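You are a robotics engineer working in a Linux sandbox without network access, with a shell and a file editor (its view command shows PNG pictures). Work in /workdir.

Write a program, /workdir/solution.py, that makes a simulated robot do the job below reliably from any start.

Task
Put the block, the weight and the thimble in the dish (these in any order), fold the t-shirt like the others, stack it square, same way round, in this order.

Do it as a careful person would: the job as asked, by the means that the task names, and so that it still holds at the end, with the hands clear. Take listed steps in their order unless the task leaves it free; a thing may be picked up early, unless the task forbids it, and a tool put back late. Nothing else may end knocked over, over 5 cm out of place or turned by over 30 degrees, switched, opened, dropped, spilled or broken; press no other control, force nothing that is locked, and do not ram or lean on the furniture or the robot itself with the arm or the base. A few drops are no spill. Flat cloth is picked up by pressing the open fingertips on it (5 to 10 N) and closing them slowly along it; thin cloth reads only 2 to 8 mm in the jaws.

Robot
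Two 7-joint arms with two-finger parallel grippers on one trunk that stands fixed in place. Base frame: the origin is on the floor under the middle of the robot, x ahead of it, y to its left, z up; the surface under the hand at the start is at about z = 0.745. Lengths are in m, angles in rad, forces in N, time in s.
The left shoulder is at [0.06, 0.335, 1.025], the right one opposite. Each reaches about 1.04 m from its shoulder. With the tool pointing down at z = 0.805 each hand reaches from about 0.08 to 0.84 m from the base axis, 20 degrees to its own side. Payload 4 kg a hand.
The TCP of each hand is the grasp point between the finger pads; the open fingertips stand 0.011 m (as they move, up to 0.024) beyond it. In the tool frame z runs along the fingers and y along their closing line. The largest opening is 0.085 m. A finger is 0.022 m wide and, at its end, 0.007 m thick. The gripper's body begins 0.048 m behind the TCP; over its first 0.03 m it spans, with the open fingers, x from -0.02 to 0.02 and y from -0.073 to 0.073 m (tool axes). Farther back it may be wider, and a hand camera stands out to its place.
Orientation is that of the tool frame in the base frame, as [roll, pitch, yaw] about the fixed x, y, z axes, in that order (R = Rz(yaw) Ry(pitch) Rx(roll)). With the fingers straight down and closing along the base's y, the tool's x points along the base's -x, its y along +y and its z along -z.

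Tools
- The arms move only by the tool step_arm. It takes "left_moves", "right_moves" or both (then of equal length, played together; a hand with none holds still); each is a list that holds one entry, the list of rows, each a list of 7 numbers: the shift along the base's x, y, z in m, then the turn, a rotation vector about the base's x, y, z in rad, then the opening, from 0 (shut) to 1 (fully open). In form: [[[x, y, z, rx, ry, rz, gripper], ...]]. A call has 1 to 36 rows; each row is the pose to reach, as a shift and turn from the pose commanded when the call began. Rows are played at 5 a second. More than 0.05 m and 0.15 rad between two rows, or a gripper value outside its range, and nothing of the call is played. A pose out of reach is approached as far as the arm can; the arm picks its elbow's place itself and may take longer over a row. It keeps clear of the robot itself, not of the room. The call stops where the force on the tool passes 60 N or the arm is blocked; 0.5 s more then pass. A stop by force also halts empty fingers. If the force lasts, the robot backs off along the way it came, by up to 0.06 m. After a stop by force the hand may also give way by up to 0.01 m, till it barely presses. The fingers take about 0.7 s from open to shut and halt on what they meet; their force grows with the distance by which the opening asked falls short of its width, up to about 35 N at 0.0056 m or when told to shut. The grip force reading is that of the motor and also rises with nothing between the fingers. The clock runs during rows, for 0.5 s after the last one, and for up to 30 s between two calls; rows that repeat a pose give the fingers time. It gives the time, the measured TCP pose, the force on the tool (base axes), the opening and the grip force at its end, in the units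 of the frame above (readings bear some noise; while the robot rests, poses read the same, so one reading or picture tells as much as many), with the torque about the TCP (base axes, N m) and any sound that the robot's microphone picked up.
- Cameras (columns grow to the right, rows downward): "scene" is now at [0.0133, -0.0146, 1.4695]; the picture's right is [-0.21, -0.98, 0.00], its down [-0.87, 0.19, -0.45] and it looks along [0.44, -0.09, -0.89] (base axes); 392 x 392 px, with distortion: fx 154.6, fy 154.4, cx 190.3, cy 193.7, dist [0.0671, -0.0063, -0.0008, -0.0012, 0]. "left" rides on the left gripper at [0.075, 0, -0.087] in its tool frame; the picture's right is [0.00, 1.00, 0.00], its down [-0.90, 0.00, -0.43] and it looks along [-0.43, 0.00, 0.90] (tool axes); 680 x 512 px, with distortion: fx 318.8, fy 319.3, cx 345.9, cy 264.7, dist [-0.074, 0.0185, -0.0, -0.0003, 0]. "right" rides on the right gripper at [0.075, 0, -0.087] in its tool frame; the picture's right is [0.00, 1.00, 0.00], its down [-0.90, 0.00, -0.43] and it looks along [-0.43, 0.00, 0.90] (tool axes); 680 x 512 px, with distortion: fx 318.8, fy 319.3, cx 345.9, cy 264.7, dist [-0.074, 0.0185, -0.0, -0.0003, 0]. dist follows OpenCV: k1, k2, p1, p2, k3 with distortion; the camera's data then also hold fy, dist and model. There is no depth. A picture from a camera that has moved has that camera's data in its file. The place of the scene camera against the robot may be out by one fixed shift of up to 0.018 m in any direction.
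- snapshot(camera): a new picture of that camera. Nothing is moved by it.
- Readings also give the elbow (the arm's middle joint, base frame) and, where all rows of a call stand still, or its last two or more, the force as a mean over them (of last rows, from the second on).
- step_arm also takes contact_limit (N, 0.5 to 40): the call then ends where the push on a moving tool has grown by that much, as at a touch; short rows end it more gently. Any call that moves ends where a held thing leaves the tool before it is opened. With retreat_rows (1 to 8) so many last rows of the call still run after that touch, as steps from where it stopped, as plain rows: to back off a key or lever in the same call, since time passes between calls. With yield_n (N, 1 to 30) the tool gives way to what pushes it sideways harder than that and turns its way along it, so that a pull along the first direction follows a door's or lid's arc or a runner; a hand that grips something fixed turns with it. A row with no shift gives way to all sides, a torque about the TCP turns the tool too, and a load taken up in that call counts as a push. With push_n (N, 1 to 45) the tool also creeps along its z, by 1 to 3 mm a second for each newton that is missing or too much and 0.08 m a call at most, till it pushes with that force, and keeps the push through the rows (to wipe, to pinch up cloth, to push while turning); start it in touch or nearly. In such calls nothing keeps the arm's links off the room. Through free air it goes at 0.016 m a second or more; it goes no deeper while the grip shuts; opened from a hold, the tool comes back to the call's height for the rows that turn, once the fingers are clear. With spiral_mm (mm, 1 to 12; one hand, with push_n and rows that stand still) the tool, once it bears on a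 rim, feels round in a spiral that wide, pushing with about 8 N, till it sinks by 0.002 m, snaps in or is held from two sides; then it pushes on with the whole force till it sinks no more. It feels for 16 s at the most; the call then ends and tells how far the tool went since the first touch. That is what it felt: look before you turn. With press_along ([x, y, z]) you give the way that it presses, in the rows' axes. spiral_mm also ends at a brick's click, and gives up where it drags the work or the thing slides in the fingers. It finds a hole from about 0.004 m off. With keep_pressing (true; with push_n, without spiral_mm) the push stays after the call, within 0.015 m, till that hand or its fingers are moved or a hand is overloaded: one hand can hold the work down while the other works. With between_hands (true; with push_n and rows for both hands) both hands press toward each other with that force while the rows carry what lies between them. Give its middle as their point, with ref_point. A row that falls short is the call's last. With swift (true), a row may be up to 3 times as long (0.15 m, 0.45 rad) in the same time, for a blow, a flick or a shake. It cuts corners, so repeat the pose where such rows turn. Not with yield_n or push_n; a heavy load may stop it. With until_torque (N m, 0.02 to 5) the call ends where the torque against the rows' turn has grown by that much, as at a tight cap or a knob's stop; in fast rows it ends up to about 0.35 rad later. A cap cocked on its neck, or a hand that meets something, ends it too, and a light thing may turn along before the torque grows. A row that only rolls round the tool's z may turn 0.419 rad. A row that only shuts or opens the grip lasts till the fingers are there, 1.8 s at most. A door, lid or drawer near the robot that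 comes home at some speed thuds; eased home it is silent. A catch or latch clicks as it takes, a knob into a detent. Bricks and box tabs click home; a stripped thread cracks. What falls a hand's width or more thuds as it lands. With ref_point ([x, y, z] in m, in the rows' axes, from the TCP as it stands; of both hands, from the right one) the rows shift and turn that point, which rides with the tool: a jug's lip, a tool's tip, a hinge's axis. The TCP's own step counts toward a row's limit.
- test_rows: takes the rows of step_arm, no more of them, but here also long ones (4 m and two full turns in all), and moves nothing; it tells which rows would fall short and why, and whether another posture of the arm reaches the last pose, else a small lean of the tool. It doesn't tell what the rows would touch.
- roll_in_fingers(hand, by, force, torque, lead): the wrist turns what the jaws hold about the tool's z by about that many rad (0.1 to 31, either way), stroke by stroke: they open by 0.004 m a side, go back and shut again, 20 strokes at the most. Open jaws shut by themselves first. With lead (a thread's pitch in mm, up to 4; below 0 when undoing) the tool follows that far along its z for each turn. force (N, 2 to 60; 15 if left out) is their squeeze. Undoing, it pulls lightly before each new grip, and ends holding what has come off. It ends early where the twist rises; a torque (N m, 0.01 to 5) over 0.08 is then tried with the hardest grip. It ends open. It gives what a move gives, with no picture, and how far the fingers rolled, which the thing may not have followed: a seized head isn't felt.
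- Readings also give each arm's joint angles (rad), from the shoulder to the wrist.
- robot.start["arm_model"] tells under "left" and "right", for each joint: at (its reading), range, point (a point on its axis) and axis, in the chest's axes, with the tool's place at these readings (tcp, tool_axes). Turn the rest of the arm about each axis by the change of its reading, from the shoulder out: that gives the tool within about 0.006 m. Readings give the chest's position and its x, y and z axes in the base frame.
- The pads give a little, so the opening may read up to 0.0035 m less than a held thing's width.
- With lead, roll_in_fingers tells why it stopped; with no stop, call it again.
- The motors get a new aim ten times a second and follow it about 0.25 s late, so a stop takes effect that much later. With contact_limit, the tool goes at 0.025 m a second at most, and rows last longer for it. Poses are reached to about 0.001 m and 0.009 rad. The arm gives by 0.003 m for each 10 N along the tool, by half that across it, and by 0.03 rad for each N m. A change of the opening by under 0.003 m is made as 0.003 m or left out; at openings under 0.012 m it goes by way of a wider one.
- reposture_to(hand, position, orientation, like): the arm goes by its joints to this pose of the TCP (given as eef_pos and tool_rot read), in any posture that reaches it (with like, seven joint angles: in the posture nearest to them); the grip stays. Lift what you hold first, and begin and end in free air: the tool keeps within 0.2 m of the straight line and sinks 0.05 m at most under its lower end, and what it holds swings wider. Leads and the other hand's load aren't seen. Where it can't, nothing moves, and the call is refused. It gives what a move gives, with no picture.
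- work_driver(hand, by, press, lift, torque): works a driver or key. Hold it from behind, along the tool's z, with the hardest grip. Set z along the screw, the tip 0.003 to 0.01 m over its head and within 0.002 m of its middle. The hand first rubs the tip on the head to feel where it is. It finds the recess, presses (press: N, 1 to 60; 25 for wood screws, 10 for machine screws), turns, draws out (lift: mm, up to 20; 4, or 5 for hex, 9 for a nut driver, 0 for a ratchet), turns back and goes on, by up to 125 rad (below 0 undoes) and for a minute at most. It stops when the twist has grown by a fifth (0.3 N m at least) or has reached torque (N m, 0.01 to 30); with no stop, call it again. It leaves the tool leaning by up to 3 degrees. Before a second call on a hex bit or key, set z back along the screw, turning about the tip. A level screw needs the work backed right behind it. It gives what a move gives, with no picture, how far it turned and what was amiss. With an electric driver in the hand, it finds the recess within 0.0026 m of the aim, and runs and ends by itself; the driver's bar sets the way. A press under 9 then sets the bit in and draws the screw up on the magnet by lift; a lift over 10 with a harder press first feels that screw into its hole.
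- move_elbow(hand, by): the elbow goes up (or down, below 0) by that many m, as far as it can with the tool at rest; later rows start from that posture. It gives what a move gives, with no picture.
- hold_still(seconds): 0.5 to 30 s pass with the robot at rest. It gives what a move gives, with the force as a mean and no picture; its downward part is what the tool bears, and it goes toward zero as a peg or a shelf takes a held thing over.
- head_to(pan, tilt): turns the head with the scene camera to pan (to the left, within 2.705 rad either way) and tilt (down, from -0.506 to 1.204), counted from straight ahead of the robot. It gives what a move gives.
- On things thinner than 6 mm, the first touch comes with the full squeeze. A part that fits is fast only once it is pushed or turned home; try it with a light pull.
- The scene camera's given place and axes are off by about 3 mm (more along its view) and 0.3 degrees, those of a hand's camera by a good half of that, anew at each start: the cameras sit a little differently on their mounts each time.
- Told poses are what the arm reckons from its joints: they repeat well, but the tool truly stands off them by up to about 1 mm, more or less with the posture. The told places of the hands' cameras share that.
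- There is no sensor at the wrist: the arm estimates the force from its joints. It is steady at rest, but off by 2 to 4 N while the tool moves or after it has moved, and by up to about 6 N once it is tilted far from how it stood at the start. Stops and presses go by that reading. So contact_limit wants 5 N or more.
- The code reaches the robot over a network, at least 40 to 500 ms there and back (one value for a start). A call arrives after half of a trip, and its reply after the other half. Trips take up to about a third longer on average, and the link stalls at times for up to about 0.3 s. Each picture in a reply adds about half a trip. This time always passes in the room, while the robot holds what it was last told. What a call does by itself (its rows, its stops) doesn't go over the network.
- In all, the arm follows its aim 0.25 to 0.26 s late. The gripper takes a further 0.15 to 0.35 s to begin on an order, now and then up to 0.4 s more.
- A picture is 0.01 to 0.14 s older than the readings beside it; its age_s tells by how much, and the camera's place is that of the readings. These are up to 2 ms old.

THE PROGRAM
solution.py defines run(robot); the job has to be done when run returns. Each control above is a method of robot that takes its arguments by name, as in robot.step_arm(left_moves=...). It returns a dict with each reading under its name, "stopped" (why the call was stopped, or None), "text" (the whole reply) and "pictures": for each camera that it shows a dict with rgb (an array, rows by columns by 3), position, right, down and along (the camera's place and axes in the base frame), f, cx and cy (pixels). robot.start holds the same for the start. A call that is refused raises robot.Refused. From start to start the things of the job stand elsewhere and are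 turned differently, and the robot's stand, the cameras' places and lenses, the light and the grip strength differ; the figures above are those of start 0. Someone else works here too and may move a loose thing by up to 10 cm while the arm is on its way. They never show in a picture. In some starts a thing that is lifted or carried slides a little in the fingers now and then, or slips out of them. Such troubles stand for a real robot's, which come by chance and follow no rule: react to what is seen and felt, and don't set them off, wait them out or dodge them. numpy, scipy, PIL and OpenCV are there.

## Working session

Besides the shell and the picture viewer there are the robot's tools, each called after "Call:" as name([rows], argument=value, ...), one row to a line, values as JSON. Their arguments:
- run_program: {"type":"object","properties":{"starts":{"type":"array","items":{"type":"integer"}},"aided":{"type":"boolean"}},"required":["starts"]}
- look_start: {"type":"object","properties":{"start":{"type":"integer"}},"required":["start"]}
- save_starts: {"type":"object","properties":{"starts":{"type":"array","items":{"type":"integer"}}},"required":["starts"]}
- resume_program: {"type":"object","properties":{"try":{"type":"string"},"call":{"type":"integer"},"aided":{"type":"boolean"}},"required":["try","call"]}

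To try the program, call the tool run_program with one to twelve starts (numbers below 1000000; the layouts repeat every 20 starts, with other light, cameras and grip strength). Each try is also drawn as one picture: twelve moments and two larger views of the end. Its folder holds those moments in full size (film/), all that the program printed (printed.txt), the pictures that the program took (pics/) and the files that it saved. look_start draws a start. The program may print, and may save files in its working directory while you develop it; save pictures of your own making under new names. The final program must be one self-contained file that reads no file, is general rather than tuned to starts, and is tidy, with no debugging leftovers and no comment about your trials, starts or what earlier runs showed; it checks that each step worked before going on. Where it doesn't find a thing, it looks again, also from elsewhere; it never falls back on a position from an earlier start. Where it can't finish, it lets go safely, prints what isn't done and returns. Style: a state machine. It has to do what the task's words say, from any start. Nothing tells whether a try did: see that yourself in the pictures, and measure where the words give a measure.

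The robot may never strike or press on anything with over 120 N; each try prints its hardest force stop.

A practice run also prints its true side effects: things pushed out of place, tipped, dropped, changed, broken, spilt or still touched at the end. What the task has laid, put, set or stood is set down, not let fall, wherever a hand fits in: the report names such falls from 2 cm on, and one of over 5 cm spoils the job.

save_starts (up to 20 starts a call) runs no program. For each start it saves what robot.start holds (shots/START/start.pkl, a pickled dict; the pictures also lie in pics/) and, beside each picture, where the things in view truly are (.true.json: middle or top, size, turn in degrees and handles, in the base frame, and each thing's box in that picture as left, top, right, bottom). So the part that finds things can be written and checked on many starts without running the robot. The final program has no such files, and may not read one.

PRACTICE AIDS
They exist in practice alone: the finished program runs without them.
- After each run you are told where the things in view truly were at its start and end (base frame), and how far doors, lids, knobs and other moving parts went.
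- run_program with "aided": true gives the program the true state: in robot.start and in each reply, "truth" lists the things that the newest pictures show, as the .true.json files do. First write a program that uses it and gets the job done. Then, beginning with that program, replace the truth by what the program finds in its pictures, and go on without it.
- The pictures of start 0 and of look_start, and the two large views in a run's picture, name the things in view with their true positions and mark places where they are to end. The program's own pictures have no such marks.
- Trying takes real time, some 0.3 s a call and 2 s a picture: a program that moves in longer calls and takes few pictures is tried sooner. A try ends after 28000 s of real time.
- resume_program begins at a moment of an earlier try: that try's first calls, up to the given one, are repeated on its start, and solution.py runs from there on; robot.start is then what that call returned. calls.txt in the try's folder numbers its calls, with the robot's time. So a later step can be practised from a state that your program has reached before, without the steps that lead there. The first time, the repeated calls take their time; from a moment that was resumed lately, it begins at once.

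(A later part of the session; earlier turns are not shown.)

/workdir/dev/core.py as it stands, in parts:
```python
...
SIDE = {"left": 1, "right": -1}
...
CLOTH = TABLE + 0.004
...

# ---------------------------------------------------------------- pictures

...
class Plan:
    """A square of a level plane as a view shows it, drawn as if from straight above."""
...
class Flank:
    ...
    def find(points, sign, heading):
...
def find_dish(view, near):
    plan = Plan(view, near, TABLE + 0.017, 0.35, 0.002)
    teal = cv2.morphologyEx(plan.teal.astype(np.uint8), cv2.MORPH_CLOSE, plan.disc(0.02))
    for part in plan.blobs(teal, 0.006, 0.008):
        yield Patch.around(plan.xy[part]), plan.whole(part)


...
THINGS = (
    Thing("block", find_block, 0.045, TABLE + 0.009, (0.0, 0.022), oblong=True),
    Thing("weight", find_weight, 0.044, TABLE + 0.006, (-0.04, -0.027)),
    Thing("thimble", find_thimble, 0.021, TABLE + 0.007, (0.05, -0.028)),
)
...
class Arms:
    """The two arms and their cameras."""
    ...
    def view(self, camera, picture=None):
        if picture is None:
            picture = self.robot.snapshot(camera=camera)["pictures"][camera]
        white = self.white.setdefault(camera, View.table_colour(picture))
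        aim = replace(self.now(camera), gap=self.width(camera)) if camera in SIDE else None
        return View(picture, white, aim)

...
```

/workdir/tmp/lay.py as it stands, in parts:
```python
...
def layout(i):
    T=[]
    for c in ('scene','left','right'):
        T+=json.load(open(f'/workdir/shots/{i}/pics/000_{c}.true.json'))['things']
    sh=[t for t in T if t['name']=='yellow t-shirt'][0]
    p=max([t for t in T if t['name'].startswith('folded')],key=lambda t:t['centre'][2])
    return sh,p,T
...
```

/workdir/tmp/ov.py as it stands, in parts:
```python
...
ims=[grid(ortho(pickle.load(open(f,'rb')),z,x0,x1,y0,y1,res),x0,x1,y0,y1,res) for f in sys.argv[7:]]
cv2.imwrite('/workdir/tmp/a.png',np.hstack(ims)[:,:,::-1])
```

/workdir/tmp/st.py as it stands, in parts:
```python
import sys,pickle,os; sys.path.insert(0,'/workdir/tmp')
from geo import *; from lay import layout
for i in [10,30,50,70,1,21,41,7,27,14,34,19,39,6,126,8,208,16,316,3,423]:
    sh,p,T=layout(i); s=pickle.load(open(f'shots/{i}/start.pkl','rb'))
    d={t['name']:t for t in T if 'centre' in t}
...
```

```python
        self.place(thing, hand, leave)
        self.waiting.pop(0)
        return self.clear_thing if self.waiting else self.check_dish

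    def check_dish(self):
        view = self.look_at_dish(self.dish.centre)
        for thing in THINGS:
            self.places[thing.name] = patch = self.sight(thing, view, self.dish.centre) or self.search(thing)
            ends = np.array([patch.point(along * (patch.length - patch.width)) for along in (-0.5, 0.5)])
            if self.dish.distance(ends).max() > -0.3 * thing.width:
                self.waiting.append(thing)
        if self.waiting:
            return self.clear_thing
        del self.undone[:len(THINGS)]
        return self.fold_left

    # -- folding

    def pinch(self, pinches):
        """Pinch up the cloth's edge with both hands.  Returns the pinches as they were made."""
        arms = self.arms
        arms.travel({hand: pinch.aim.backed_off(0.05) for hand, pinch in pinches.items()})
        for hand, pinch in pinches.items():
            plan = Plan(arms.view(hand), pinch.edge, pinch.height, 0.05, 0.0007)
            edge, _ = fit_edge(plan.xy[plan.cloth], pinch.edge, pinch.outward, 0.014)
            if np.linalg.norm(edge - pinch.edge) > 0.014:
                raise Trouble("the cloth's edge is not where it was")
            pinches[hand] = replace(pinch, edge=edge)
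        arms.go({hand: [pinch.aim.backed_off(0.015), pinch.aim] for hand, pinch in pinches.items()}, step=0.02)
        arms.press(pinches, 7)
        # The inner finger stays on its spot while the outer one scoops up the edge.
        arms.move({hand: [arms.now(hand).shifted(-unit(pinch.outward) * (pinch.pose.gap / 2 - 0.002), gap=0.0)]
                   for hand, pinch in pinches.items()}, rows=6, rest=1, push_n=7)
        if any(arms.width(hand) < pinch.thinnest for hand, pinch in pinches.items()):
            self.release({hand: unit(pinch.outward) * 0.02 for hand, pinch in pinches.items()}, rise=0.004)
            raise Trouble("a pinch did not catch all layers of the cloth")
        return pinches

    def draw(self, paths, **how):
        """Move both hands with the cloth in them."""
        arrived = self.arms.move(paths, **how)
        if any(self.arms.width(hand) < 0.0005 for hand in paths):
            raise Trouble("the cloth slipped out of the fingers")
        if not arrived:
            raise Trouble("the hands were stopped with the cloth in them")

    def release(self, strokes, rise=0.0):
        """Open a little and stroke outward, so that the pinched bit unrolls and lies flat."""
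        arms = self.arms
        gaps = {hand: arms.width(hand) + 0.013 for hand in strokes}
        arms.set_gap(gaps, rest=2)
        arms.go({hand: [arms.now(hand).shifted(stroke, rise, gap=gaps[hand] + 0.009)]
                 for hand, stroke in strokes.items()}, step=0.012)
        arms.go({hand: [arms.now(hand).shifted(stroke / 4, 0.05)] for hand, stroke in strokes.items()})

    def fold_side(self, side):
        """Fold one side in: its own hand takes the cuff, the other hand the corner of the hem."""
        sign, other = SIDE[side], "right" if side == "left" else "left"
        _, points = self.look_at_spread_shirt()
        flank = Flank.find(points, sign, self.shirt.heading)
        if flank is None:
            raise Trouble(f"the {side} sleeve is not spread out")
        if self.body_width is None:
            self.body_width = (flank.hem_corner - extreme(points, flank.heading - 135 * sign)) @ unit(flank.heading + 90 * sign)
        outward = flank.heading + 90 * sign
        out = unit(outward)
        spine = flank.hem_corner - out * self.body_width / 2
        cuff_yaw = nearest_angle(flank.cuff_outward - 90 * sign, 0)
        pinches = self.pinch({
            side: Pinch(flank.cuff, flank.cuff_outward, 0.022,
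                        Aim(None, cuff_yaw, unit(cuff_yaw) * 8, 0.026).tipped(flank.cuff_outward + 180, 4), 0.0008),
            other: Pinch(flank.hem_corner + 0.02 * unit(flank.heading), outward, 0.031,
                         Aim(None, flank.heading, -out * 3, 0.036), 0.0008)})
        end_yaw = flank.heading - 0.8 * (cuff_yaw - flank.heading)
        ends = {side: Aim(None, end_yaw, unit(end_yaw) * 12, 0.0), other: Aim(None, flank.heading, out * 10, 0.0)}
        creases = {side: self.goal_width / 2 + 0.005, other: self.goal_width / 2 + 0.002}
        paths = {}
        for hand, pinch in pinches.items():
            radius = (pinch.inner - spine) @ out - creases[hand]
            start = replace(self.arms.now(hand), tip=at_height(pinch.inner, CLOTH))
            end = reachable(hand, replace(ends[hand], tip=at_height(pinch.inner - 2 * radius * out, CLOTH)))
            # A path close to a triangle leaves the flap hanging slack, so the shirt stays put.
            paths[hand] = [start.toward(end, t).shifted(
                z=radius * (0.65 * (1 - abs(2 * t - 1)) + 0.25 * np.sin(np.pi * t)) + 0.012 * min(1, 4 * t)).on_corner()
                for t in np.linspace(0, 1, 17)[1:]]
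        self.draw(paths)
        self.release({side: unit(2 * flank.heading - flank.cuff_outward) * 0.04, other: -out * 0.025})
        self.shirt = replace(self.shirt, centre=spine + unit(flank.heading) * self.shirt.length / 2,
                             heading=flank.heading)

    goal_width = 0.178

    def fold_left(self):
        self.fold_side("left")
        return self.shift_shirt

    def slide(self, start, end, force):
        """Press on the cloth with the right hand and take it along over the table."""
        arms = self.arms
        arms.travel({"right": start.shifted(z=0.04)})
        arms.go({"right": [start]}, step=0.02)
        arms.press(["right"], force)
        pressed = arms.now("right")
        arms.move({"right": [replace(end, tip=at_height(end.tip, pressed.tip[2]))]}, step=0.015, rest=1, push_n=force)
        arms.go({"right": [arms.now("right").shifted(z=0.06)]})

    def shift_shirt(self):
        """Slide the shirt to where both hands reach its hem and its other side well."""
        hem = self.shirt.point(-self.shirt.length / 2)
        room = self.dish.centre[1] - self.dish.width / 2 - hem[1] - self.goal_width / 2 - 0.025
        shift = np.array([max(0.0, 0.36 - hem[0]), np.clip(-0.07 - hem[1], 0.0, max(room, 0.0))])
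        if np.linalg.norm(shift) > 0.02:
            self.park("left")
            middle = self.shirt.point(0.02, -0.01)
            direction = shift / np.linalg.norm(shift)
            spot = middle + direction * [0.1, 0.06]
            start = Aim.upright(spot, TABLE - 0.007, self.shirt.heading - 90)
            self.slide(start, start.shifted(shift), 6)
            self.shirt = replace(self.shirt, centre=self.shirt.centre + shift)
        return self.fold_right

    def fold_right(self):
        self.fold_side("right")
        return self.fold_half

    def look_at_folded(self, height):
        """The strip or packet on the table, as a rectangle and as points."""
        self.park("left")
        for _ in range(3):
            view = self.arms.look_down("right", self.shirt.centre, 0.24, -90)
            plan = Plan(view, self.shirt.centre, height, 0.4)
            part = plan.cloth_at(self.shirt.centre)
            self.shirt = fit_patch(plan.xy[part], self.shirt.heading)
            if plan.whole(part):
                return plan.xy[part]
        raise Trouble("the whole t-shirt does not come into view")

    def pinch_end(self, points, outward, inward, spread, bite, gap, tilt, thinnest, height):
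        """Take one end of the strip or packet with both hands.  Returns the hold and its middle."""
        patch = self.shirt
        sense = np.sign(unit(outward) @ patch.ahead)
        middle, outward = fit_edge(points, patch.centre, outward, 0.4 * patch.width)
        heading = nearest_angle(outward, patch.heading, 180)
        pinches = self.pinch({hand: Pinch(middle + unit(heading + 90) * sign * spread, outward, bite,
                                          edge_aim(hand, None, heading, inward[hand], -tilt * sense, gap),
                                          thinnest, height) for hand, sign in SIDE.items()})
        left, right = (self.arms.now(hand).tip[:2] for hand in SIDE)
        inner = np.mean([pinch.inner for pinch in pinches.values()], axis=0)
        across = unit(heading + 90)
        return EdgeHold((left - right) @ across / 2, inward), inner + across * (((left + right) / 2 - inner) @ across)

    def fold_half(self):
        """Bring the hem up to the collar."""
        points = self.look_at_folded(CLOTH + 0.002)
        strip = self.shirt
        if strip.length < 0.3 or strip.width > self.goal_width + 0.04:
            raise Unfinished("the sides of the t-shirt did not fold in evenly")
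        bite = 0.029
        hold, middle = self.pinch_end(points, strip.heading + 180, {"left": 22, "right": 22}, 0.36 * strip.width,
                                      bite, 0.035, 4, 0.0025, CLOTH + 0.002)
        crease = strip.length - 0.222
        radius = crease - bite

        def station(along, z, pitch):
            return middle + along * strip.ahead, CLOTH + z, strip.heading, pitch

        # Lifting back toward the robot drags the collar within reach.
        back = min(0.0, 0.355 - middle[0])
        self.draw(hold.paths([station(0.003, 0.05, 4), station(back, radius, 4)]), step=0.02, rest=2)
        plan = Plan(self.arms.view("right"), middle + 0.3 * strip.ahead, CLOTH, 0.25)
        lying = plan.xy[plan.cloth_at(middle + 0.28 * strip.ahead, 0.005)]
        collar = np.percentile((lying - middle) @ strip.ahead, 99.97)
        fold = collar - strip.length + crease
        self.draw(hold.paths([station(fold, radius + 0.004, -3), station(fold + 0.6 * radius, 0.55 * radius, -9),
                              station(fold + radius - 0.008, 0.018, -12)]), step=0.02, rest=2)
        self.release({hand: strip.ahead * 0.05 for hand in SIDE}, rise=-0.003)
        self.shirt = replace(strip, centre=middle + strip.ahead * (fold + collar) / 2, length=collar - fold)
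        return self.turn_packet

    def turn_packet(self):
        """Turn the packet half round on the table, so that its fold is at the far end."""
        self.look_at_folded(TABLE + 0.012)
        packet = self.shirt
        if packet.length > 0.28:
            raise Unfinished("the t-shirt did not stay folded in half")
        self.undone.remove("the t-shirt is not folded")
        start = Aim.upright(packet.point(-0.01), TABLE - 0.006, packet.heading - 90)
        goal = np.array([0.49, packet.centre[1]])
        self.slide(start, Aim.upright(goal, TABLE, -273), 7)
        self.shirt = replace(packet, centre=goal - [0.01, 0], heading=0.0)
        return self.stack

    # -- stacking

    def look_at_pile(self):
        self.park("left")
        near = self.pile.centre if self.pile else self.shirt.point(0, -0.35)
        for offset in ((0, 0), (0, 0), (0, 0), (0.15, 0), (-0.15, 0)):
            view = self.arms.look_down("right", near + offset, 0.27, -90)
            plan = Plan(view, near + offset, TABLE + 0.036, 0.3, 0.001)
            for part in plan.blobs(plan.cloth, 0.003, 0.012):
                if self.shirt.distance(plan.xy[part].mean(axis=0)) > 0.03:
                    pile = fit_patch(plan.xy[part], 0.0)
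                    if plan.whole(part) and np.linalg.norm(pile.centre - near - offset) < 0.025:
                        self.pile = pile
                        return
                    near = pile.centre
        raise Trouble("the pile is not in sight")

    def stack(self):
        """Take the packet up by its fold and draw it over the pile's far edge."""
        self.look_at_pile()
        points = self.look_at_folded(TABLE + 0.012)
        packet, pile, top = self.shirt, self.pile, TABLE + 0.042
        hold, middle = self.pinch_end(points, packet.heading, {"left": 30, "right": 10}, 0.38 * packet.width,
                                      0.028, 0.036, 10, 0.005, TABLE + 0.01)
        skew = (middle - packet.centre) @ packet.aside
        high = top + packet.length + 0.015

        def station(along, z, pitch):
            return pile.point(along, skew), z, pile.heading, pitch

        far = pile.length / 2
        beyond = next((along for along in np.arange(far + 0.048, 0, -0.002)
                       if hold.reaches(*station(along, top + 0.173, 0)[:3])), None)
        if beyond is None:
            raise Unfinished("the pile is out of the left hand's reach")
        lifted = middle - 0.07 * packet.ahead
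        behind = station(beyond, high, 30)
        self.draw(hold.paths([(middle - 0.03 * packet.ahead, TABLE + 0.075, packet.heading, -10),
                              (lifted, TABLE + 0.2, packet.heading, 0), (lifted, high, packet.heading, 0)]), step=0.025)
        self.draw(hold.paths([(lifted + share * (behind[0] - lifted), high,
                               packet.heading + share * (pile.heading - packet.heading), 30 * share)
                              for share in np.linspace(0, 1, 9)[1:]]), step=0.025, rest=3)
        # The pile's edge wipes the hanging halves flat as they are drawn over it.
        self.draw(hold.paths([station(beyond, top + 0.173, 30)]), step=0.02, rest=1)
        self.draw(hold.paths([station(min(beyond, far - 0.012), top + 0.158, 30), station(far - 0.062, top + 0.133, 30),
                              station(0.0, top + 0.088, 25), station(-0.04, top + 0.048, 20),
                              station(0.029 - packet.length / 2, top + 0.014, 10)]), step=0.015, rest=2)
        self.release({hand: -pile.ahead * 0.02 for hand in SIDE}, rise=0.02)
        return self.check_stack

    def check_stack(self):
        self.park("left")
        view = self.arms.look_down("right", self.pile.centre, 0.29, self.pile.heading - 90)
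        plan = Plan(view, self.pile.centre, TABLE + 0.055, 0.3, 0.001)
        outline = self.pile.local(plan.xy[plan.cloth_at(self.pile.centre)])
        overhang = np.abs(np.percentile(outline, [0.1, 99.9], axis=0)) - [self.pile.length / 2, self.pile.width / 2]
        if np.abs(overhang).max() > 0.025:
            raise Unfinished("the t-shirt does not lie square on the pile")
        self.undone.clear()


def run(robot):
    job = Job(robot)
    try:
        job.run(job.survey)
    except Unfinished as reason:
        try:
            job.let_go()
        except (Trouble, robot.Refused) as trouble:
            print(f"let_go: {trouble}")
        print(f"Stopped because {reason}. Not done: {'; '.join(job.undone)}.")
```

```text
New file created successfully at /workdir/dev/core.py
```

```bash
cd /workdir; cat > tmp/t1.py <<'E'
import sys,pickle,os,time; sys.path.insert(0,'/workdir/tmp'); sys.path.insert(0,'/workdir/dev')
from core import *; from lay import layout
class Rb: pass
ims=[]; err={}
for i in sorted(map(int,os.listdir('shots'))):
    sh,p,T=layout(i); rb=Rb(); rb.start=s=pickle.load(open(f'shots/{i}/start.pkl','rb')); d={t['name']:t for t in T if 'centre' in t}
    arms=Arms(rb); V={c:arms.view(c,s['pictures'][c]) for c in s['pictures']}
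    plans=[Plan(v,(0.6,0),CLOTH,0.8,0.005) for v in V.values()]
    cloth=cv2.blur(np.any([q.cloth for q in plans],axis=0).astype(np.float32),(81,81))
    c=plans[0].xy[cloth>0.97*cloth.max()].mean(0)
    o=f"{i} {cloth.max():.2f} {np.round(c-[sh['own_corners'][0][0]+0.22,sh['neck'][1]],3)}"
    for h in SIDE:
        for th in THINGS:
            f=list(th.find(V[h],c)); o+=f" {h[0]}{th.name[0]}:"+','.join(str(np.round((q.centre-d[th.name]['centre'][:2])*1000).astype(int)) for q in f)
        o+=' d:'+','.join(f"{np.round((q.centre-d['dish']['centre'][:2])*1000).astype(int)} {q.length:.3f} {q.width:.3f}" for q,w in find_dish(V[h],c+[0,.25]) if w)
    print(o)
    if i<4:
        im=s['pictures']['right']['rgb'].copy(); im[V['right'].free==0,0]=200; ims.append(im)
cv2.imwrite('tmp/a.png',np.vstack([np.hstack(ims[:2]),np.hstack(ims[2:])])[:,:,::-1])
E
time python3 tmp/t1.py
```

```text
0 0.88 [-0.004 -0.002] lb:[2 0] lw:[-5  4] lt:[  28 -185],[1 2] d:[0 0] 0.208 0.128 rb:[ 0 -1] rw: rt:[-2 -4] d:
1 0.83 [-0.015 -0.002] lb: lw:[-5  5] lt:[ 5 -1] d: rb: rw: rt: d:
2 0.84 [-0.017  0.002] lb: lw: lt:[4 2] d: rb: rw: rt: d:
3 0.85 [-0.016  0.003] lb:[ 3 -2] lw:[-4  3] lt:[  21 -184],[4 0] d: rb: rw: rt:[1 0] d:
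4 0.88 [0.002 0.003] lb: lw:[-5  3] lt:[1 0] d:[ 0 -1] 0.208 0.128 rb:[0 7] rw: rt:[1 5] d:
5 0.86 [-0.009 -0.001] lb: lw:[-7  1] lt:[-1  0] d: rb:[3 3] rw: rt:[ 3 -2] d:
6 0.85 [-0.008  0.002] lb: lw:[-6  1] lt:[  25 -189],[ 2 -2] d: rb: rw: rt:[ 2 -1] d:
7 0.85 [-0.009  0.001] lb:[-1 -2] lw:[-7  1] lt:[  30 -187],[1 1] d: rb: rw: rt: d:
8 0.86 [-0.019  0.001] lb:[ 4 -1] lw:[-4  1] lt:[  24 -187] d:[ 3 -1] 0.208 0.128 rb: rw: rt:[4 1] d:
9 0.84 [-0.013 -0.001] lb: lw: lt:[ 2 -1] d: rb: rw: rt:[ 4 -1] d:
10 0.87 [-0.007 -0.004] lb:[-1 -4] lw:[-8 -2] lt:[  27 -188],[-2 -1] d:[-2 -1] 0.210 0.130 rb:[-1  3] rw: rt:[-3  0] d:
11 0.86 [-0.005 -0.001] lb: lw:[-11   2] lt:[  22 -186],[-3  0] d: rb:[-1  4] rw: rt:[0 0] d:
12 0.85 [-0.01   0.004] lb:[2 0] lw:[-5  2] lt:[  28 -185],[1 1] d:[2 0] 0.208 0.128 rb:[5 2] rw: rt:[ 4 -1] d:
13 0.88 [-0.002  0.001] lb:[-2 -5] lw:[-10  -1] lt:[-2 -3] d:[-3 -2] 0.210 0.130 rb:[-2  2] rw: rt:[-130  -30],[-102  -33],[-115  -48],[-2 -2],[-115  -19] d:
14 0.88 [-0.01  -0.005] lb: lw: lt:[-1  2] d:[0 0] 0.208 0.128 rb:[2 6] rw: rt:[1 2] d:
15 0.88 [-0.008  0.008] lb:[-1 -1] lw: lt:[-2  0] d:[-2  0] 0.208 0.128 rb: rw: rt:[-2 -2] d:
16 0.85 [-0.015  0.001] lb: lw:[-7  4] lt:[  26 -185],[0 1] d:[-1  1] 0.208 0.128 rb:[2 4] rw: rt:[ 2 -1] d:
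17 0.86 [-0.008 -0.001] lb:[-1  3] lw: lt:[-1  4] d:[-1  2] 0.206 0.126 rb:[1 3] rw: rt:[1 0] d:
18 0.87 [-0.006  0.001] lb:[ 3 -2] lw:[-3  0] lt:[  30 -187],[2 1] d:[2 1] 0.208 0.128 rb:[-2  2] rw: rt:[-3 -1] d:
19 0.85 [-0.015 -0.002] lb: lw: lt:[4 1] d: rb:[0 2] rw: rt:[0 0] d:
21 0.85 [-0.012  0.003] lb: lw: lt:[  27 -187],[ 4 -1] d: rb: rw: rt:[-1 -1] d:
27 0.86 [-0.002 -0.   ] lb:[-1 -2] lw:[-9  1] lt:[  28 -186],[0 0] d:[0 0] 0.208 0.128 rb:[-1  1] rw: rt:[-1 -2] d:
30 0.84 [-0.02  -0.001] lb: lw:[-7  3] lt:[  26 -185],[0 1] d:[ 0 -1] 0.208 0.128 rb:[-2  3] rw: rt:[-2 -1] d:
34 0.86 [-0.013 -0.001] lb: lw:[-5  4] lt:[  31 -182],[0 2] d:[-1  1] 0.208 0.128 rb:[0 3] rw: rt:[-1 -1] d:
39 0.88 [-0.005 -0.003] lb:[-4 -4] lw:[-12   1] lt:[  22 -184],[-4 -1] d:[-5 -3] 0.208 0.128 rb:[-2 -1] rw: rt:[-2 -4] d:
41 0.86 [-0.019  0.005] lb:[ 3 -1] lw:[-6  3] lt:[2 1] d:[ 2 -2] 0.206 0.128 rb:[0 0] rw: rt:[-1 -3] d:
50 0.84 [-0.024 -0.   ] lb: lw:[-6  0] lt:[  27 -189],[0 0] d:[ 0 -1] 0.208 0.128 rb:[1 0] rw: rt:[-2 -6] d:
70 0.87 [-0.005 -0.002] lb:[ 0 -2] lw:[-7  1] lt:[  26 -185] d:[-1 -1] 0.208 0.126 rb:[0 7] rw: rt:[1 5] d:
126 0.87 [ 0.002 -0.002] lb: lw:[-7  8] lt: d: rb: rw: rt:[0 1] d:
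208 0.85 [-0.015  0.002] lb:[3 4] lw: lt: d: rb:[1 2] rw: rt:[ 0 -2] d:
316 0.86 [-0.007 -0.001] lb:[-1 -2] lw:[-9  0] lt:[  26 -185],[-3  0] d:[-3 -2] 0.208 0.126 rb:[-1  2] rw: rt:[-1 -3] d:
423 0.85 [-0.017  0.002] lb:[ 2 -3] lw: lt:[4 0] d: rb:[-2  3] rw: rt:[-1  2] d:
real	0m16.141s
user	0m14.341s
sys	0m1.177s
```

View /workdir/tmp/a.png

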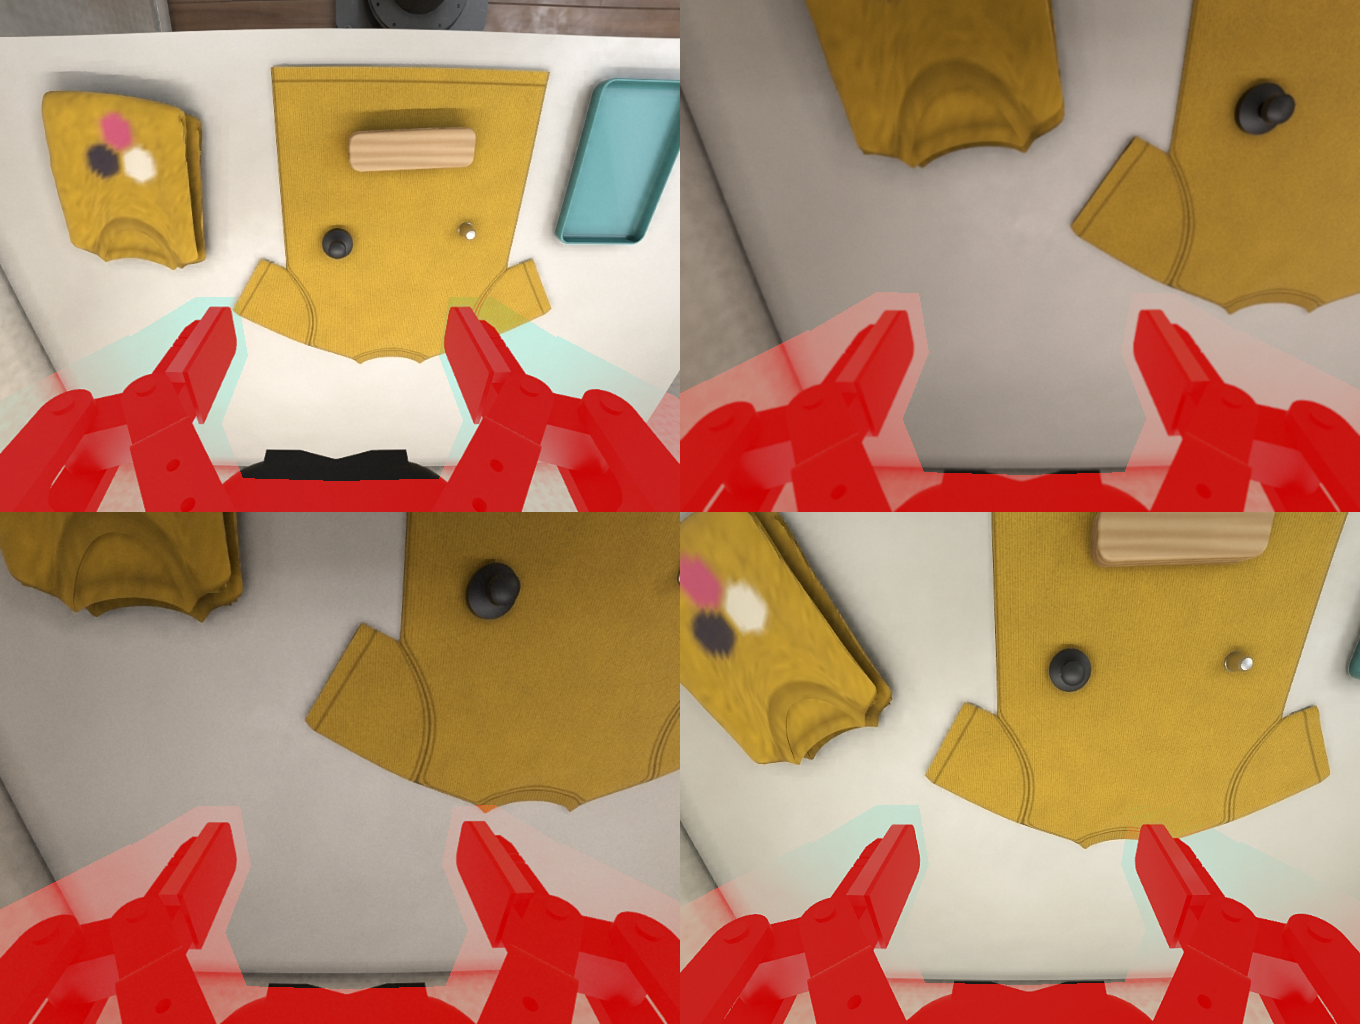

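```bash
cd /workdir; ls; ls dev tmp runs; wc dev/core.py; sed -n 1,420p dev/core.py
```

```text
dev
pics
runs
shots
solution.py
start0
tmp
dev:
core.py
e1.py
e10.py
e11.py
e12.py
e13.py
e14.py
e15.py
e16.py
e17.py
e2.py
e3.py
e4.py
e5.py
e6.py
e7.py
e8.py
e9.py
lib0.py

runs:
002_start10
003_start0
004_start0
005_start0
006_start0
007_start0
008_start0
009_start0
010_start0
011_start0
012_start0
013_start0
014_start0
015_start0
016_start0
017_start0
018_start0
019_start0
020_start0

tmp:
a.png
b.png
cat.py
col.py
geo.py
lay.py
m_left.png
m_right.png
m_scene.png
mont.py
ov.py
st.py
t1.py
tr.py
 1044  5698 50304 dev/core.py
"""Clear the t-shirt into the dish, fold it, and stack it on the pile.

The shirt lies face down with its collar away from the robot.  Both sides are
folded in and the hem is brought up to the collar.  The packet is then turned
half round on the table, taken up by its fold with both hands, and drawn over
the pile's far edge, which leaves it face up with the collar away from the robot.

Lengths are in metres and angles in degrees; places are in the base frame.
"""
from dataclasses import dataclass, replace

import cv2
import numpy as np
from scipy.spatial.transform import Rotation

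SIDE = {"left": 1, "right": -1}
SHOULDER = {hand: np.array([0.06, 0.335 * sign, 1.025]) for hand, sign in SIDE.items()}
TIP_BEYOND_TCP = 0.024
TIP_BEYOND_WRIST = 0.333
WRIST_NEAR, WRIST_FAR = 0.285, 0.718     # comfortable distances of the wrist from the shoulder
WRIST_LIMIT = 0.729
OPEN = 0.085
FINGER_WIDTH = 0.022
FINGERS_DOWN = Rotation.from_matrix(np.diag([-1.0, 1.0, -1.0]))

TABLE = 0.745
CLOTH = TABLE + 0.004
CLEAR = TABLE + 0.11                     # fingertips at this height pass over everything


class Trouble(Exception):
    """A step did not work; its state may be tried again."""


class Unfinished(Exception):
    """The job cannot be taken further."""


# ---------------------------------------------------------------- geometry

def unit(angle):
    return np.array([np.cos(np.radians(angle)), np.sin(np.radians(angle))])


def azimuth(vector):
    return float(np.degrees(np.arctan2(vector[1], vector[0])))


def nearest_angle(angle, near, period=360):
    return near + (angle - near + period / 2) % period - period / 2


def at_height(xy, z):
    return np.array([xy[0], xy[1], z], float)


def swing(lean):
    """The turn that makes downward fingers lean along the vector `lean`, by its length."""
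    return Rotation.from_rotvec(np.radians([lean[1], -lean[0], 0.0]))


@dataclass(frozen=True)
class Aim:
    """A hand's pose: where its shut fingertips meet, its yaw, its lean and its opening.

    The jaws close along the azimuth yaw + 90; the camera is on the side yaw + 180.
    """
    tip: np.ndarray
    yaw: float
    lean: np.ndarray
    gap: float

    @staticmethod
    def upright(xy, z, yaw, gap=OPEN):
        return Aim(at_height(xy, z), yaw, np.zeros(2), gap)

    @property
    def rotation(self):
        return swing(self.lean) * Rotation.from_euler("z", self.yaw, degrees=True) * FINGERS_DOWN

    @property
    def axes(self):
        return self.rotation.as_matrix().T

    @property
    def tcp(self):
        return self.tip - TIP_BEYOND_TCP * self.axes[2]

    def with_rotation(self, rotation):
        along = rotation.as_matrix()[:, 2]
        lean = unit(azimuth(along)) * np.degrees(np.arccos(np.clip(-along[2], -1, 1)))
        yaw = azimuth((swing(lean).inv() * rotation * FINGERS_DOWN.inv()).as_matrix()[:, 0])
        return replace(self, yaw=nearest_angle(yaw, self.yaw), lean=lean)

    def tipped(self, toward, angle):
        return self.with_rotation(swing(unit(toward) * angle) * self.rotation)

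    def shifted(self, xy=(0, 0), z=0.0, **changes):
        return replace(self, tip=self.tip + at_height(xy, z), **changes)

    def backed_off(self, distance):
        return replace(self, tip=self.tip - distance * self.axes[2])

    def on_corner(self):
        """The same pose, moved so that the fingertips' lowest corner is where `tip` was."""
        across = self.axes[0] * -np.sign(self.axes[0][2])
        share = min(1.0, abs(across[2]) / 0.2)
        return replace(self, tip=self.tip - FINGER_WIDTH / 2 * across * [share, share, 1])

    def toward(self, other, share):
        return Aim(*(a + share * (b - a) for a, b in zip(vars(self).values(), vars(other).values())))


def stretch(hand, aim):
    return np.linalg.norm(aim.tip - TIP_BEYOND_WRIST * aim.axes[2] - SHOULDER[hand])


def reachable(hand, aim):
    """The aim, leaning toward or away from the shoulder if it cannot be reached as it is."""
    if WRIST_NEAR - 0.012 <= stretch(hand, aim) <= WRIST_LIMIT + 0.001:
        return aim
    outward = azimuth(aim.tip - SHOULDER[hand])
    for angle in sorted(range(-50, 81), key=abs):
        leaning = aim.tipped(outward, angle)
        if WRIST_NEAR <= stretch(hand, leaning) <= WRIST_FAR:
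            return leaning
    raise Trouble(f"a place is out of the {hand} hand's reach")


def yaw_for(hand, xy, closing):
    """The yaw that closes the jaws along `closing` and leaves the wrist room to roll."""
    outward = azimuth(np.asarray(xy)[:2] - SHOULDER[hand][:2])
    return nearest_angle(closing + 90, outward + 105 * SIDE[hand], 180)


def edge_aim(hand, tip, heading, inward, pitch, gap=0.0):
    """A hand on a cloth edge that runs across `heading`, leaning in toward the other hand."""
    sign = SIDE[hand]
    return Aim(tip, heading + 90 * sign, unit(heading - 90 * sign) * inward, gap).tipped(heading, pitch)


def edge_leans(hand, tip, heading, inward, pitch):
    """The leans nearest to (inward, pitch) at which `tip` is within reach, or None."""
    inwards, pitches = np.meshgrid(inward + np.arange(-10.0, 26), np.arange(-35.0, 91))
    i, p = np.radians(inwards)[..., None], np.radians(pitches)[..., None]
    along = (np.cos(i) * (np.sin(p) * at_height(unit(heading), 0) - np.cos(p) * [0, 0, 1])
             + np.sin(i) * at_height(unit(heading - 90 * SIDE[hand]), 0))
    wrist = np.linalg.norm(tip - TIP_BEYOND_WRIST * along - SHOULDER[hand], axis=-1)
    cost = (2 * (inwards - inward)) ** 2 + (pitches - pitch) ** 2
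    cost += (4000 * np.maximum(wrist - WRIST_FAR, 0)) ** 2
    cost[(wrist < WRIST_NEAR) | (wrist > WRIST_LIMIT)] = np.inf
    best = np.unravel_index(cost.argmin(), cost.shape)
    return (inwards[best], pitches[best]) if np.isfinite(cost[best]) else None


@dataclass(frozen=True)
class EdgeHold:
    """A cloth edge held between both hands."""
    half_span: float
    inward: dict

    def tip(self, hand, middle, z, heading):
        corner = FINGER_WIDTH / 2 * np.sin(np.radians(self.inward[hand]))
        return at_height(middle + unit(heading + 90) * SIDE[hand] * self.half_span, z + corner)

    def reaches(self, middle, z, heading):
        return all(edge_leans(hand, self.tip(hand, middle, z, heading), heading, self.inward[hand], 0)
                   for hand in SIDE)

    def paths(self, stations):
        """Both hands' aims for the stations (middle, height, heading, pitch) of the edge."""
        paths = {hand: [] for hand in SIDE}
        for middle, z, heading, pitch in stations:
            for hand in SIDE:
                tip = self.tip(hand, middle, z, heading)
                leans = edge_leans(hand, tip, heading, self.inward[hand], pitch)
                if leans is None:
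                    raise Trouble(f"the cloth would be out of the {hand} hand's reach")
                pitch = leans[1]
                paths[hand].append(edge_aim(hand, tip, heading, *leans))
        return paths


@dataclass(frozen=True)
class Patch:
    """A rectangle on the table; `length` lies along `heading`."""
    centre: np.ndarray
    heading: float
    length: float
    width: float

    @staticmethod
    def around(points, heading=None):
        """The least rectangle around the points: along `heading`, or else along its long side."""
        centre, (a, b), angle = cv2.minAreaRect(points.astype(np.float32))
        if heading is None:
            best = nearest_angle(angle if a > b else angle + 90, 0, 180)
        else:
            best = nearest_angle(angle, heading, 90)
        if abs(nearest_angle(best - angle, 0, 180)) > 45:
            a, b = b, a
        return Patch(np.array(centre), best, a, b)

    @property
    def ahead(self):
        return unit(self.heading)

    @property
    def aside(self):
        return unit(self.heading + 90)

    def point(self, along, across=0.0):
        return self.centre + along * self.ahead + across * self.aside

    def local(self, points):
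        return (points - self.centre) @ np.column_stack([self.ahead, self.aside])

    def distance(self, points):
        """How far the points lie outside; negative inside."""
        return (np.abs(self.local(points)) - [self.length / 2, self.width / 2]).max(axis=-1)


# ---------------------------------------------------------------- pictures

class View:
    """A picture with its camera, balanced so that the table is grey."""

    def __init__(self, picture, white, aim=None):
        self.picture = picture
        self.rgb = picture["rgb"].astype(np.float32) / white.astype(np.float32)
        self.free = np.ones(self.rgb.shape[:2], np.uint8)
        if aim is not None:
            self.hide_gripper(aim)

    @staticmethod
    def table_colour(picture):
        rgb = picture["rgb"].reshape(-1, 3).astype(float)
        bright = rgb.max(axis=1)
        grey = (np.ptp(rgb, axis=1) < 0.22 * bright) & (bright > 0.6 * np.percentile(bright, 90))
        return np.median(rgb[grey], axis=0) if grey.mean() > 0.03 else np.full(3, 200.0)

    def project(self, points):
        pic = self.picture
        x, y, z = ((points - pic["position"]) @ np.asarray(pic[axis]) for axis in ("right", "down", "along"))
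        z = np.maximum(z, 1e-3)
        x, y = x / z, y / z
        shrink = 2.5 / np.maximum(np.hypot(x, y), 2.5)
        x, y = x * shrink, y * shrink
        k1, k2, p1, p2, k3 = pic.get("dist", np.zeros(5))
        r2 = x * x + y * y
        radial = 1 + r2 * (k1 + r2 * (k2 + r2 * k3))
        u = x * radial + 2 * p1 * x * y + p2 * (r2 + 2 * x * x)
        v = y * radial + p1 * (r2 + 2 * y * y) + 2 * p2 * x * y
        return np.stack([pic["f"] * u + pic["cx"], pic.get("fy", pic["f"]) * v + pic["cy"]], axis=-1)

    def hide_gripper(self, aim):
        inner, end = aim.gap / 2 - 0.003, finger_end(aim.gap) + 0.004
        pad = [(0.014, inner, end), (0.014, inner + 0.016, end), (0.014, inner, -0.03),
               (0.016, inner + 0.026, -0.015)]
        links = [(0.014, inner, -0.022), (0.016, inner + 0.026, -0.012), (0.021, 0.08, -0.05),
                 (0.023, 0.08, -0.08), (0.023, min(inner, 0.004), -0.075)]
        body = [(0.024, 0.045, -0.058), (0.024, 0, -0.058), (0.04, 0.045, -0.085), (0.04, 0, -0.085)]
        for part in (pad, links, body):
            for sign in (1, -1):
                corners = np.array([(x * flip, y * sign, z) for x, y, z in part for flip in (1, -1)])
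                pixels = self.project(aim.tcp + corners @ aim.axes).astype(np.int32)
                cv2.fillConvexPoly(self.free, cv2.convexHull(pixels), 0)


def finger_end(gap):
    """How far the fingertips stand beyond the TCP; they swing back as the jaws open."""
    link = 0.0572
    return TIP_BEYOND_TCP - link + np.sqrt(link ** 2 - (gap / 2 - 0.005) ** 2)


class Plan:
    """A square of a level plane as a view shows it, drawn as if from straight above."""

    def __init__(self, view, centre, z, reach, cell=0.0015):
        steps = np.arange(-reach, reach, cell)
        self.cell = cell
        self.xy = np.asarray(centre)[:2] + np.stack(np.meshgrid(steps, steps, indexing="ij"), axis=-1)
        pixels = view.project(np.dstack([self.xy, np.full(self.xy.shape[:2], z)])).astype(np.float32)
        self.seen = cv2.remap(view.free, pixels, None, cv2.INTER_NEAREST) > 0
        rgb = cv2.remap(view.rgb, pixels, None, cv2.INTER_LINEAR, borderMode=cv2.BORDER_REPLICATE)
        red, green, blue = cv2.split(cv2.GaussianBlur(rgb, (0, 0), 0.7))
        self.bright = np.maximum.reduce([red, green, blue]) + 0.02
        self.yellowness = (np.minimum(red, green) - blue) / self.bright
        self.warmth = (red - blue) / self.bright
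        self.cloth = self.seen & (self.yellowness > 0.27)
        self.teal = self.seen & ((np.minimum(green, blue) - red) / self.bright > 0.2)

    def disc(self, diameter):
        size = 2 * int(round(diameter / self.cell / 2)) + 1
        return cv2.getStructuringElement(cv2.MORPH_ELLIPSE, (size, size))

    def blobs(self, mask, thinnest, least, most=np.inf):
        """The mask's parts with areas in the range, holes filled and thin bits dropped, largest first."""
        mask = cv2.morphologyEx(mask.astype(np.uint8), cv2.MORPH_OPEN, self.disc(thinnest))
        contours, hierarchy = cv2.findContours(mask, cv2.RETR_CCOMP, cv2.CHAIN_APPROX_SIMPLE)
        parts = []
        for index, contour in enumerate(contours):
            if hierarchy[0, index, 3] < 0 and least <= cv2.contourArea(contour) * self.cell ** 2 <= most:
                parts.append(cv2.drawContours(np.zeros_like(mask), [contour], 0, 1, cv2.FILLED) > 0)
        return sorted(parts, key=lambda part: -part.sum())

    def ring(self, part, width):
        return (cv2.dilate(part.astype(np.uint8), self.disc(2 * width)) > 0) & ~part

    def whole(self, part):
        return self.seen[self.ring(part, 0.003)].mean() > 0.97

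    def cloth_at(self, xy, least=0.012):
        """The piece of cloth that lies nearest to xy."""
        parts = self.blobs(self.cloth, 0.003, least)
        if not parts:
            raise Trouble("no cloth is in sight")
        return min(parts, key=lambda part: np.linalg.norm(self.xy[part] - xy, axis=1).min())


def fit_edge(points, origin, outward, span):
    """The line through the outermost points within `span` to either side of origin.

    Returns its point level with origin and the azimuth of its outward normal.
    """
    across = (points - origin) @ unit(outward + 90)
    along = (points - origin) @ unit(outward)
    middles = np.arange(-span + 0.002, span, 0.004)
    rim = np.array([(middle, along[strip].max()) for middle in middles
                    if (strip := np.abs(across - middle) <= 0.002).any()]).reshape(-1, 2)
    if len(rim) < max(3, len(middles) / 3):
        raise Trouble("an edge of the cloth is not in sight")
    first, second = np.triu_indices(len(rim), max(1, len(rim) // 3))
    slope = np.median((rim[second, 1] - rim[first, 1]) / (rim[second, 0] - rim[first, 0]))
    offset = np.median(rim[:, 1] - slope * rim[:, 0])
    return origin + offset * unit(outward), outward - float(np.degrees(np.arctan(slope)))


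def extreme(points, direction):
    """The middle of the points that lie farthest along the azimuth."""
    along = points @ unit(direction)
    return points[along > along.max() - 0.001].mean(axis=0)


def fit_patch(points, heading):
    """A folded garment's rectangle, from its two long edges and its ends."""
    rough = Patch.around(points, heading)
    (left, to_left), (right, to_right) = (
        fit_edge(points, rough.centre, rough.heading + 90 * sign, 0.36 * rough.length) for sign in (1, -1))
    heading = (to_left + to_right) / 2
    middle = (left + right) / 2
    start, end = np.percentile((points - middle) @ unit(heading), [0.05, 99.95])
    return Patch(middle + unit(heading) * (start + end) / 2, heading, end - start, np.linalg.norm(left - right))


@dataclass(frozen=True)
class Flank:
    """One side of a shirt that is still spread: its seam and its cuff."""
    hem_corner: np.ndarray
    heading: float
    cuff: np.ndarray
    cuff_outward: float

    @staticmethod
    def find(points, sign, heading):
        corner = extreme(points, heading + 135 * sign)
        seam, outward = fit_edge(points, corner + 0.11 * unit(heading), heading + 90 * sign, 0.09)
        heading = outward - 90 * sign
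        corner = seam + unit(heading) * ((corner - seam) @ unit(heading))
        sleeve = points[(points - seam) @ unit(outward) > 0.015]
        if len(sleeve) < 0.01 * len(points):
            return None
        upper, lower = extreme(sleeve, heading + 70 * sign), extreme(sleeve, heading + 165 * sign)
        cuff, cuff_outward = fit_edge(sleeve, (upper + lower) / 2, azimuth(upper - lower) + 90 * sign, 0.03)
        return Flank(corner, heading, cuff, cuff_outward)


def find_block(view, near):
    plan = Plan(view, near, TABLE + 0.024, 0.3)
    wood = plan.seen & (plan.warmth > 0.17) & (plan.yellowness > 0.05) & (plan.yellowness < 0.33)
    for part in plan.blobs(wood & (plan.warmth < 0.56), 0.016, 0.004, 0.013):
        patch = Patch.around(plan.xy[part])
        if 0.12 < patch.length < 0.2 and 0.035 < patch.width < 0.085 and plan.whole(part):
            yield patch


def find_weight(view, near):
    plan = Plan(view, near, TABLE + 0.016, 0.3)
    dark = plan.seen & (plan.bright < 0.42 * np.median(plan.bright[plan.seen])) & ~plan.teal
    for part in plan.blobs(dark & (plan.yellowness < 0.33), 0.009, 0.001, 0.0035):
        patch = Patch.around(plan.xy[part])
        if 0.035 < patch.width < 0.06 and patch.length < 0.075 and plan.whole(part):
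            depth = cv2.distanceTransform(part.astype(np.uint8), cv2.DIST_L2, cv2.DIST_MASK_PRECISE)
            yield Patch(plan.xy[depth > 0.9 * depth.max()].mean(axis=0), 0.0, patch.width, patch.width)


def find_thimble(view, near):
    """Its sides mirror what it stands on, but its top is bright and colourless."""
    plan = Plan(view, near, TABLE + 0.026, 0.25, 0.001)
    colourless = plan.seen & (np.abs(plan.warmth) < 0.25) & (plan.yellowness < 0.2) & ~plan.teal
    for part in plan.blobs(colourless, 0.004, 0.00003, 0.0006):
        ring = plan.ring(part, 0.008)
        shine = plan.bright[part].max()
        if shine > 0.75 * np.median(plan.bright[ring]) and plan.seen[ring].all():
            top = part & (plan.bright > 0.6 * shine)
            yield Patch(plan.xy[top].mean(axis=0), 0.0, 0.021, 0.021)


def find_dish(view, near):
    plan = Plan(view, near, TABLE + 0.017, 0.35, 0.002)
    teal = cv2.morphologyEx(plan.teal.astype(np.uint8), cv2.MORPH_CLOSE, plan.disc(0.02))
    for part in plan.blobs(teal, 0.006, 0.008):
        yield Patch.around(plan.xy[part]), plan.whole(part)


def refit_dish(view, dish):
    """Where a dish of known size lies, from as much of it as shows past the fingers and their load."""
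    plan = Plan(view, dish.centre, TABLE + 0.017, 0.26, 0.002)
    bare = plan.seen & (np.abs(plan.warmth) < 0.12) & (plan.bright > 0.4)
    for part in plan.blobs(bare, 0.002, 0, 0.003):
```

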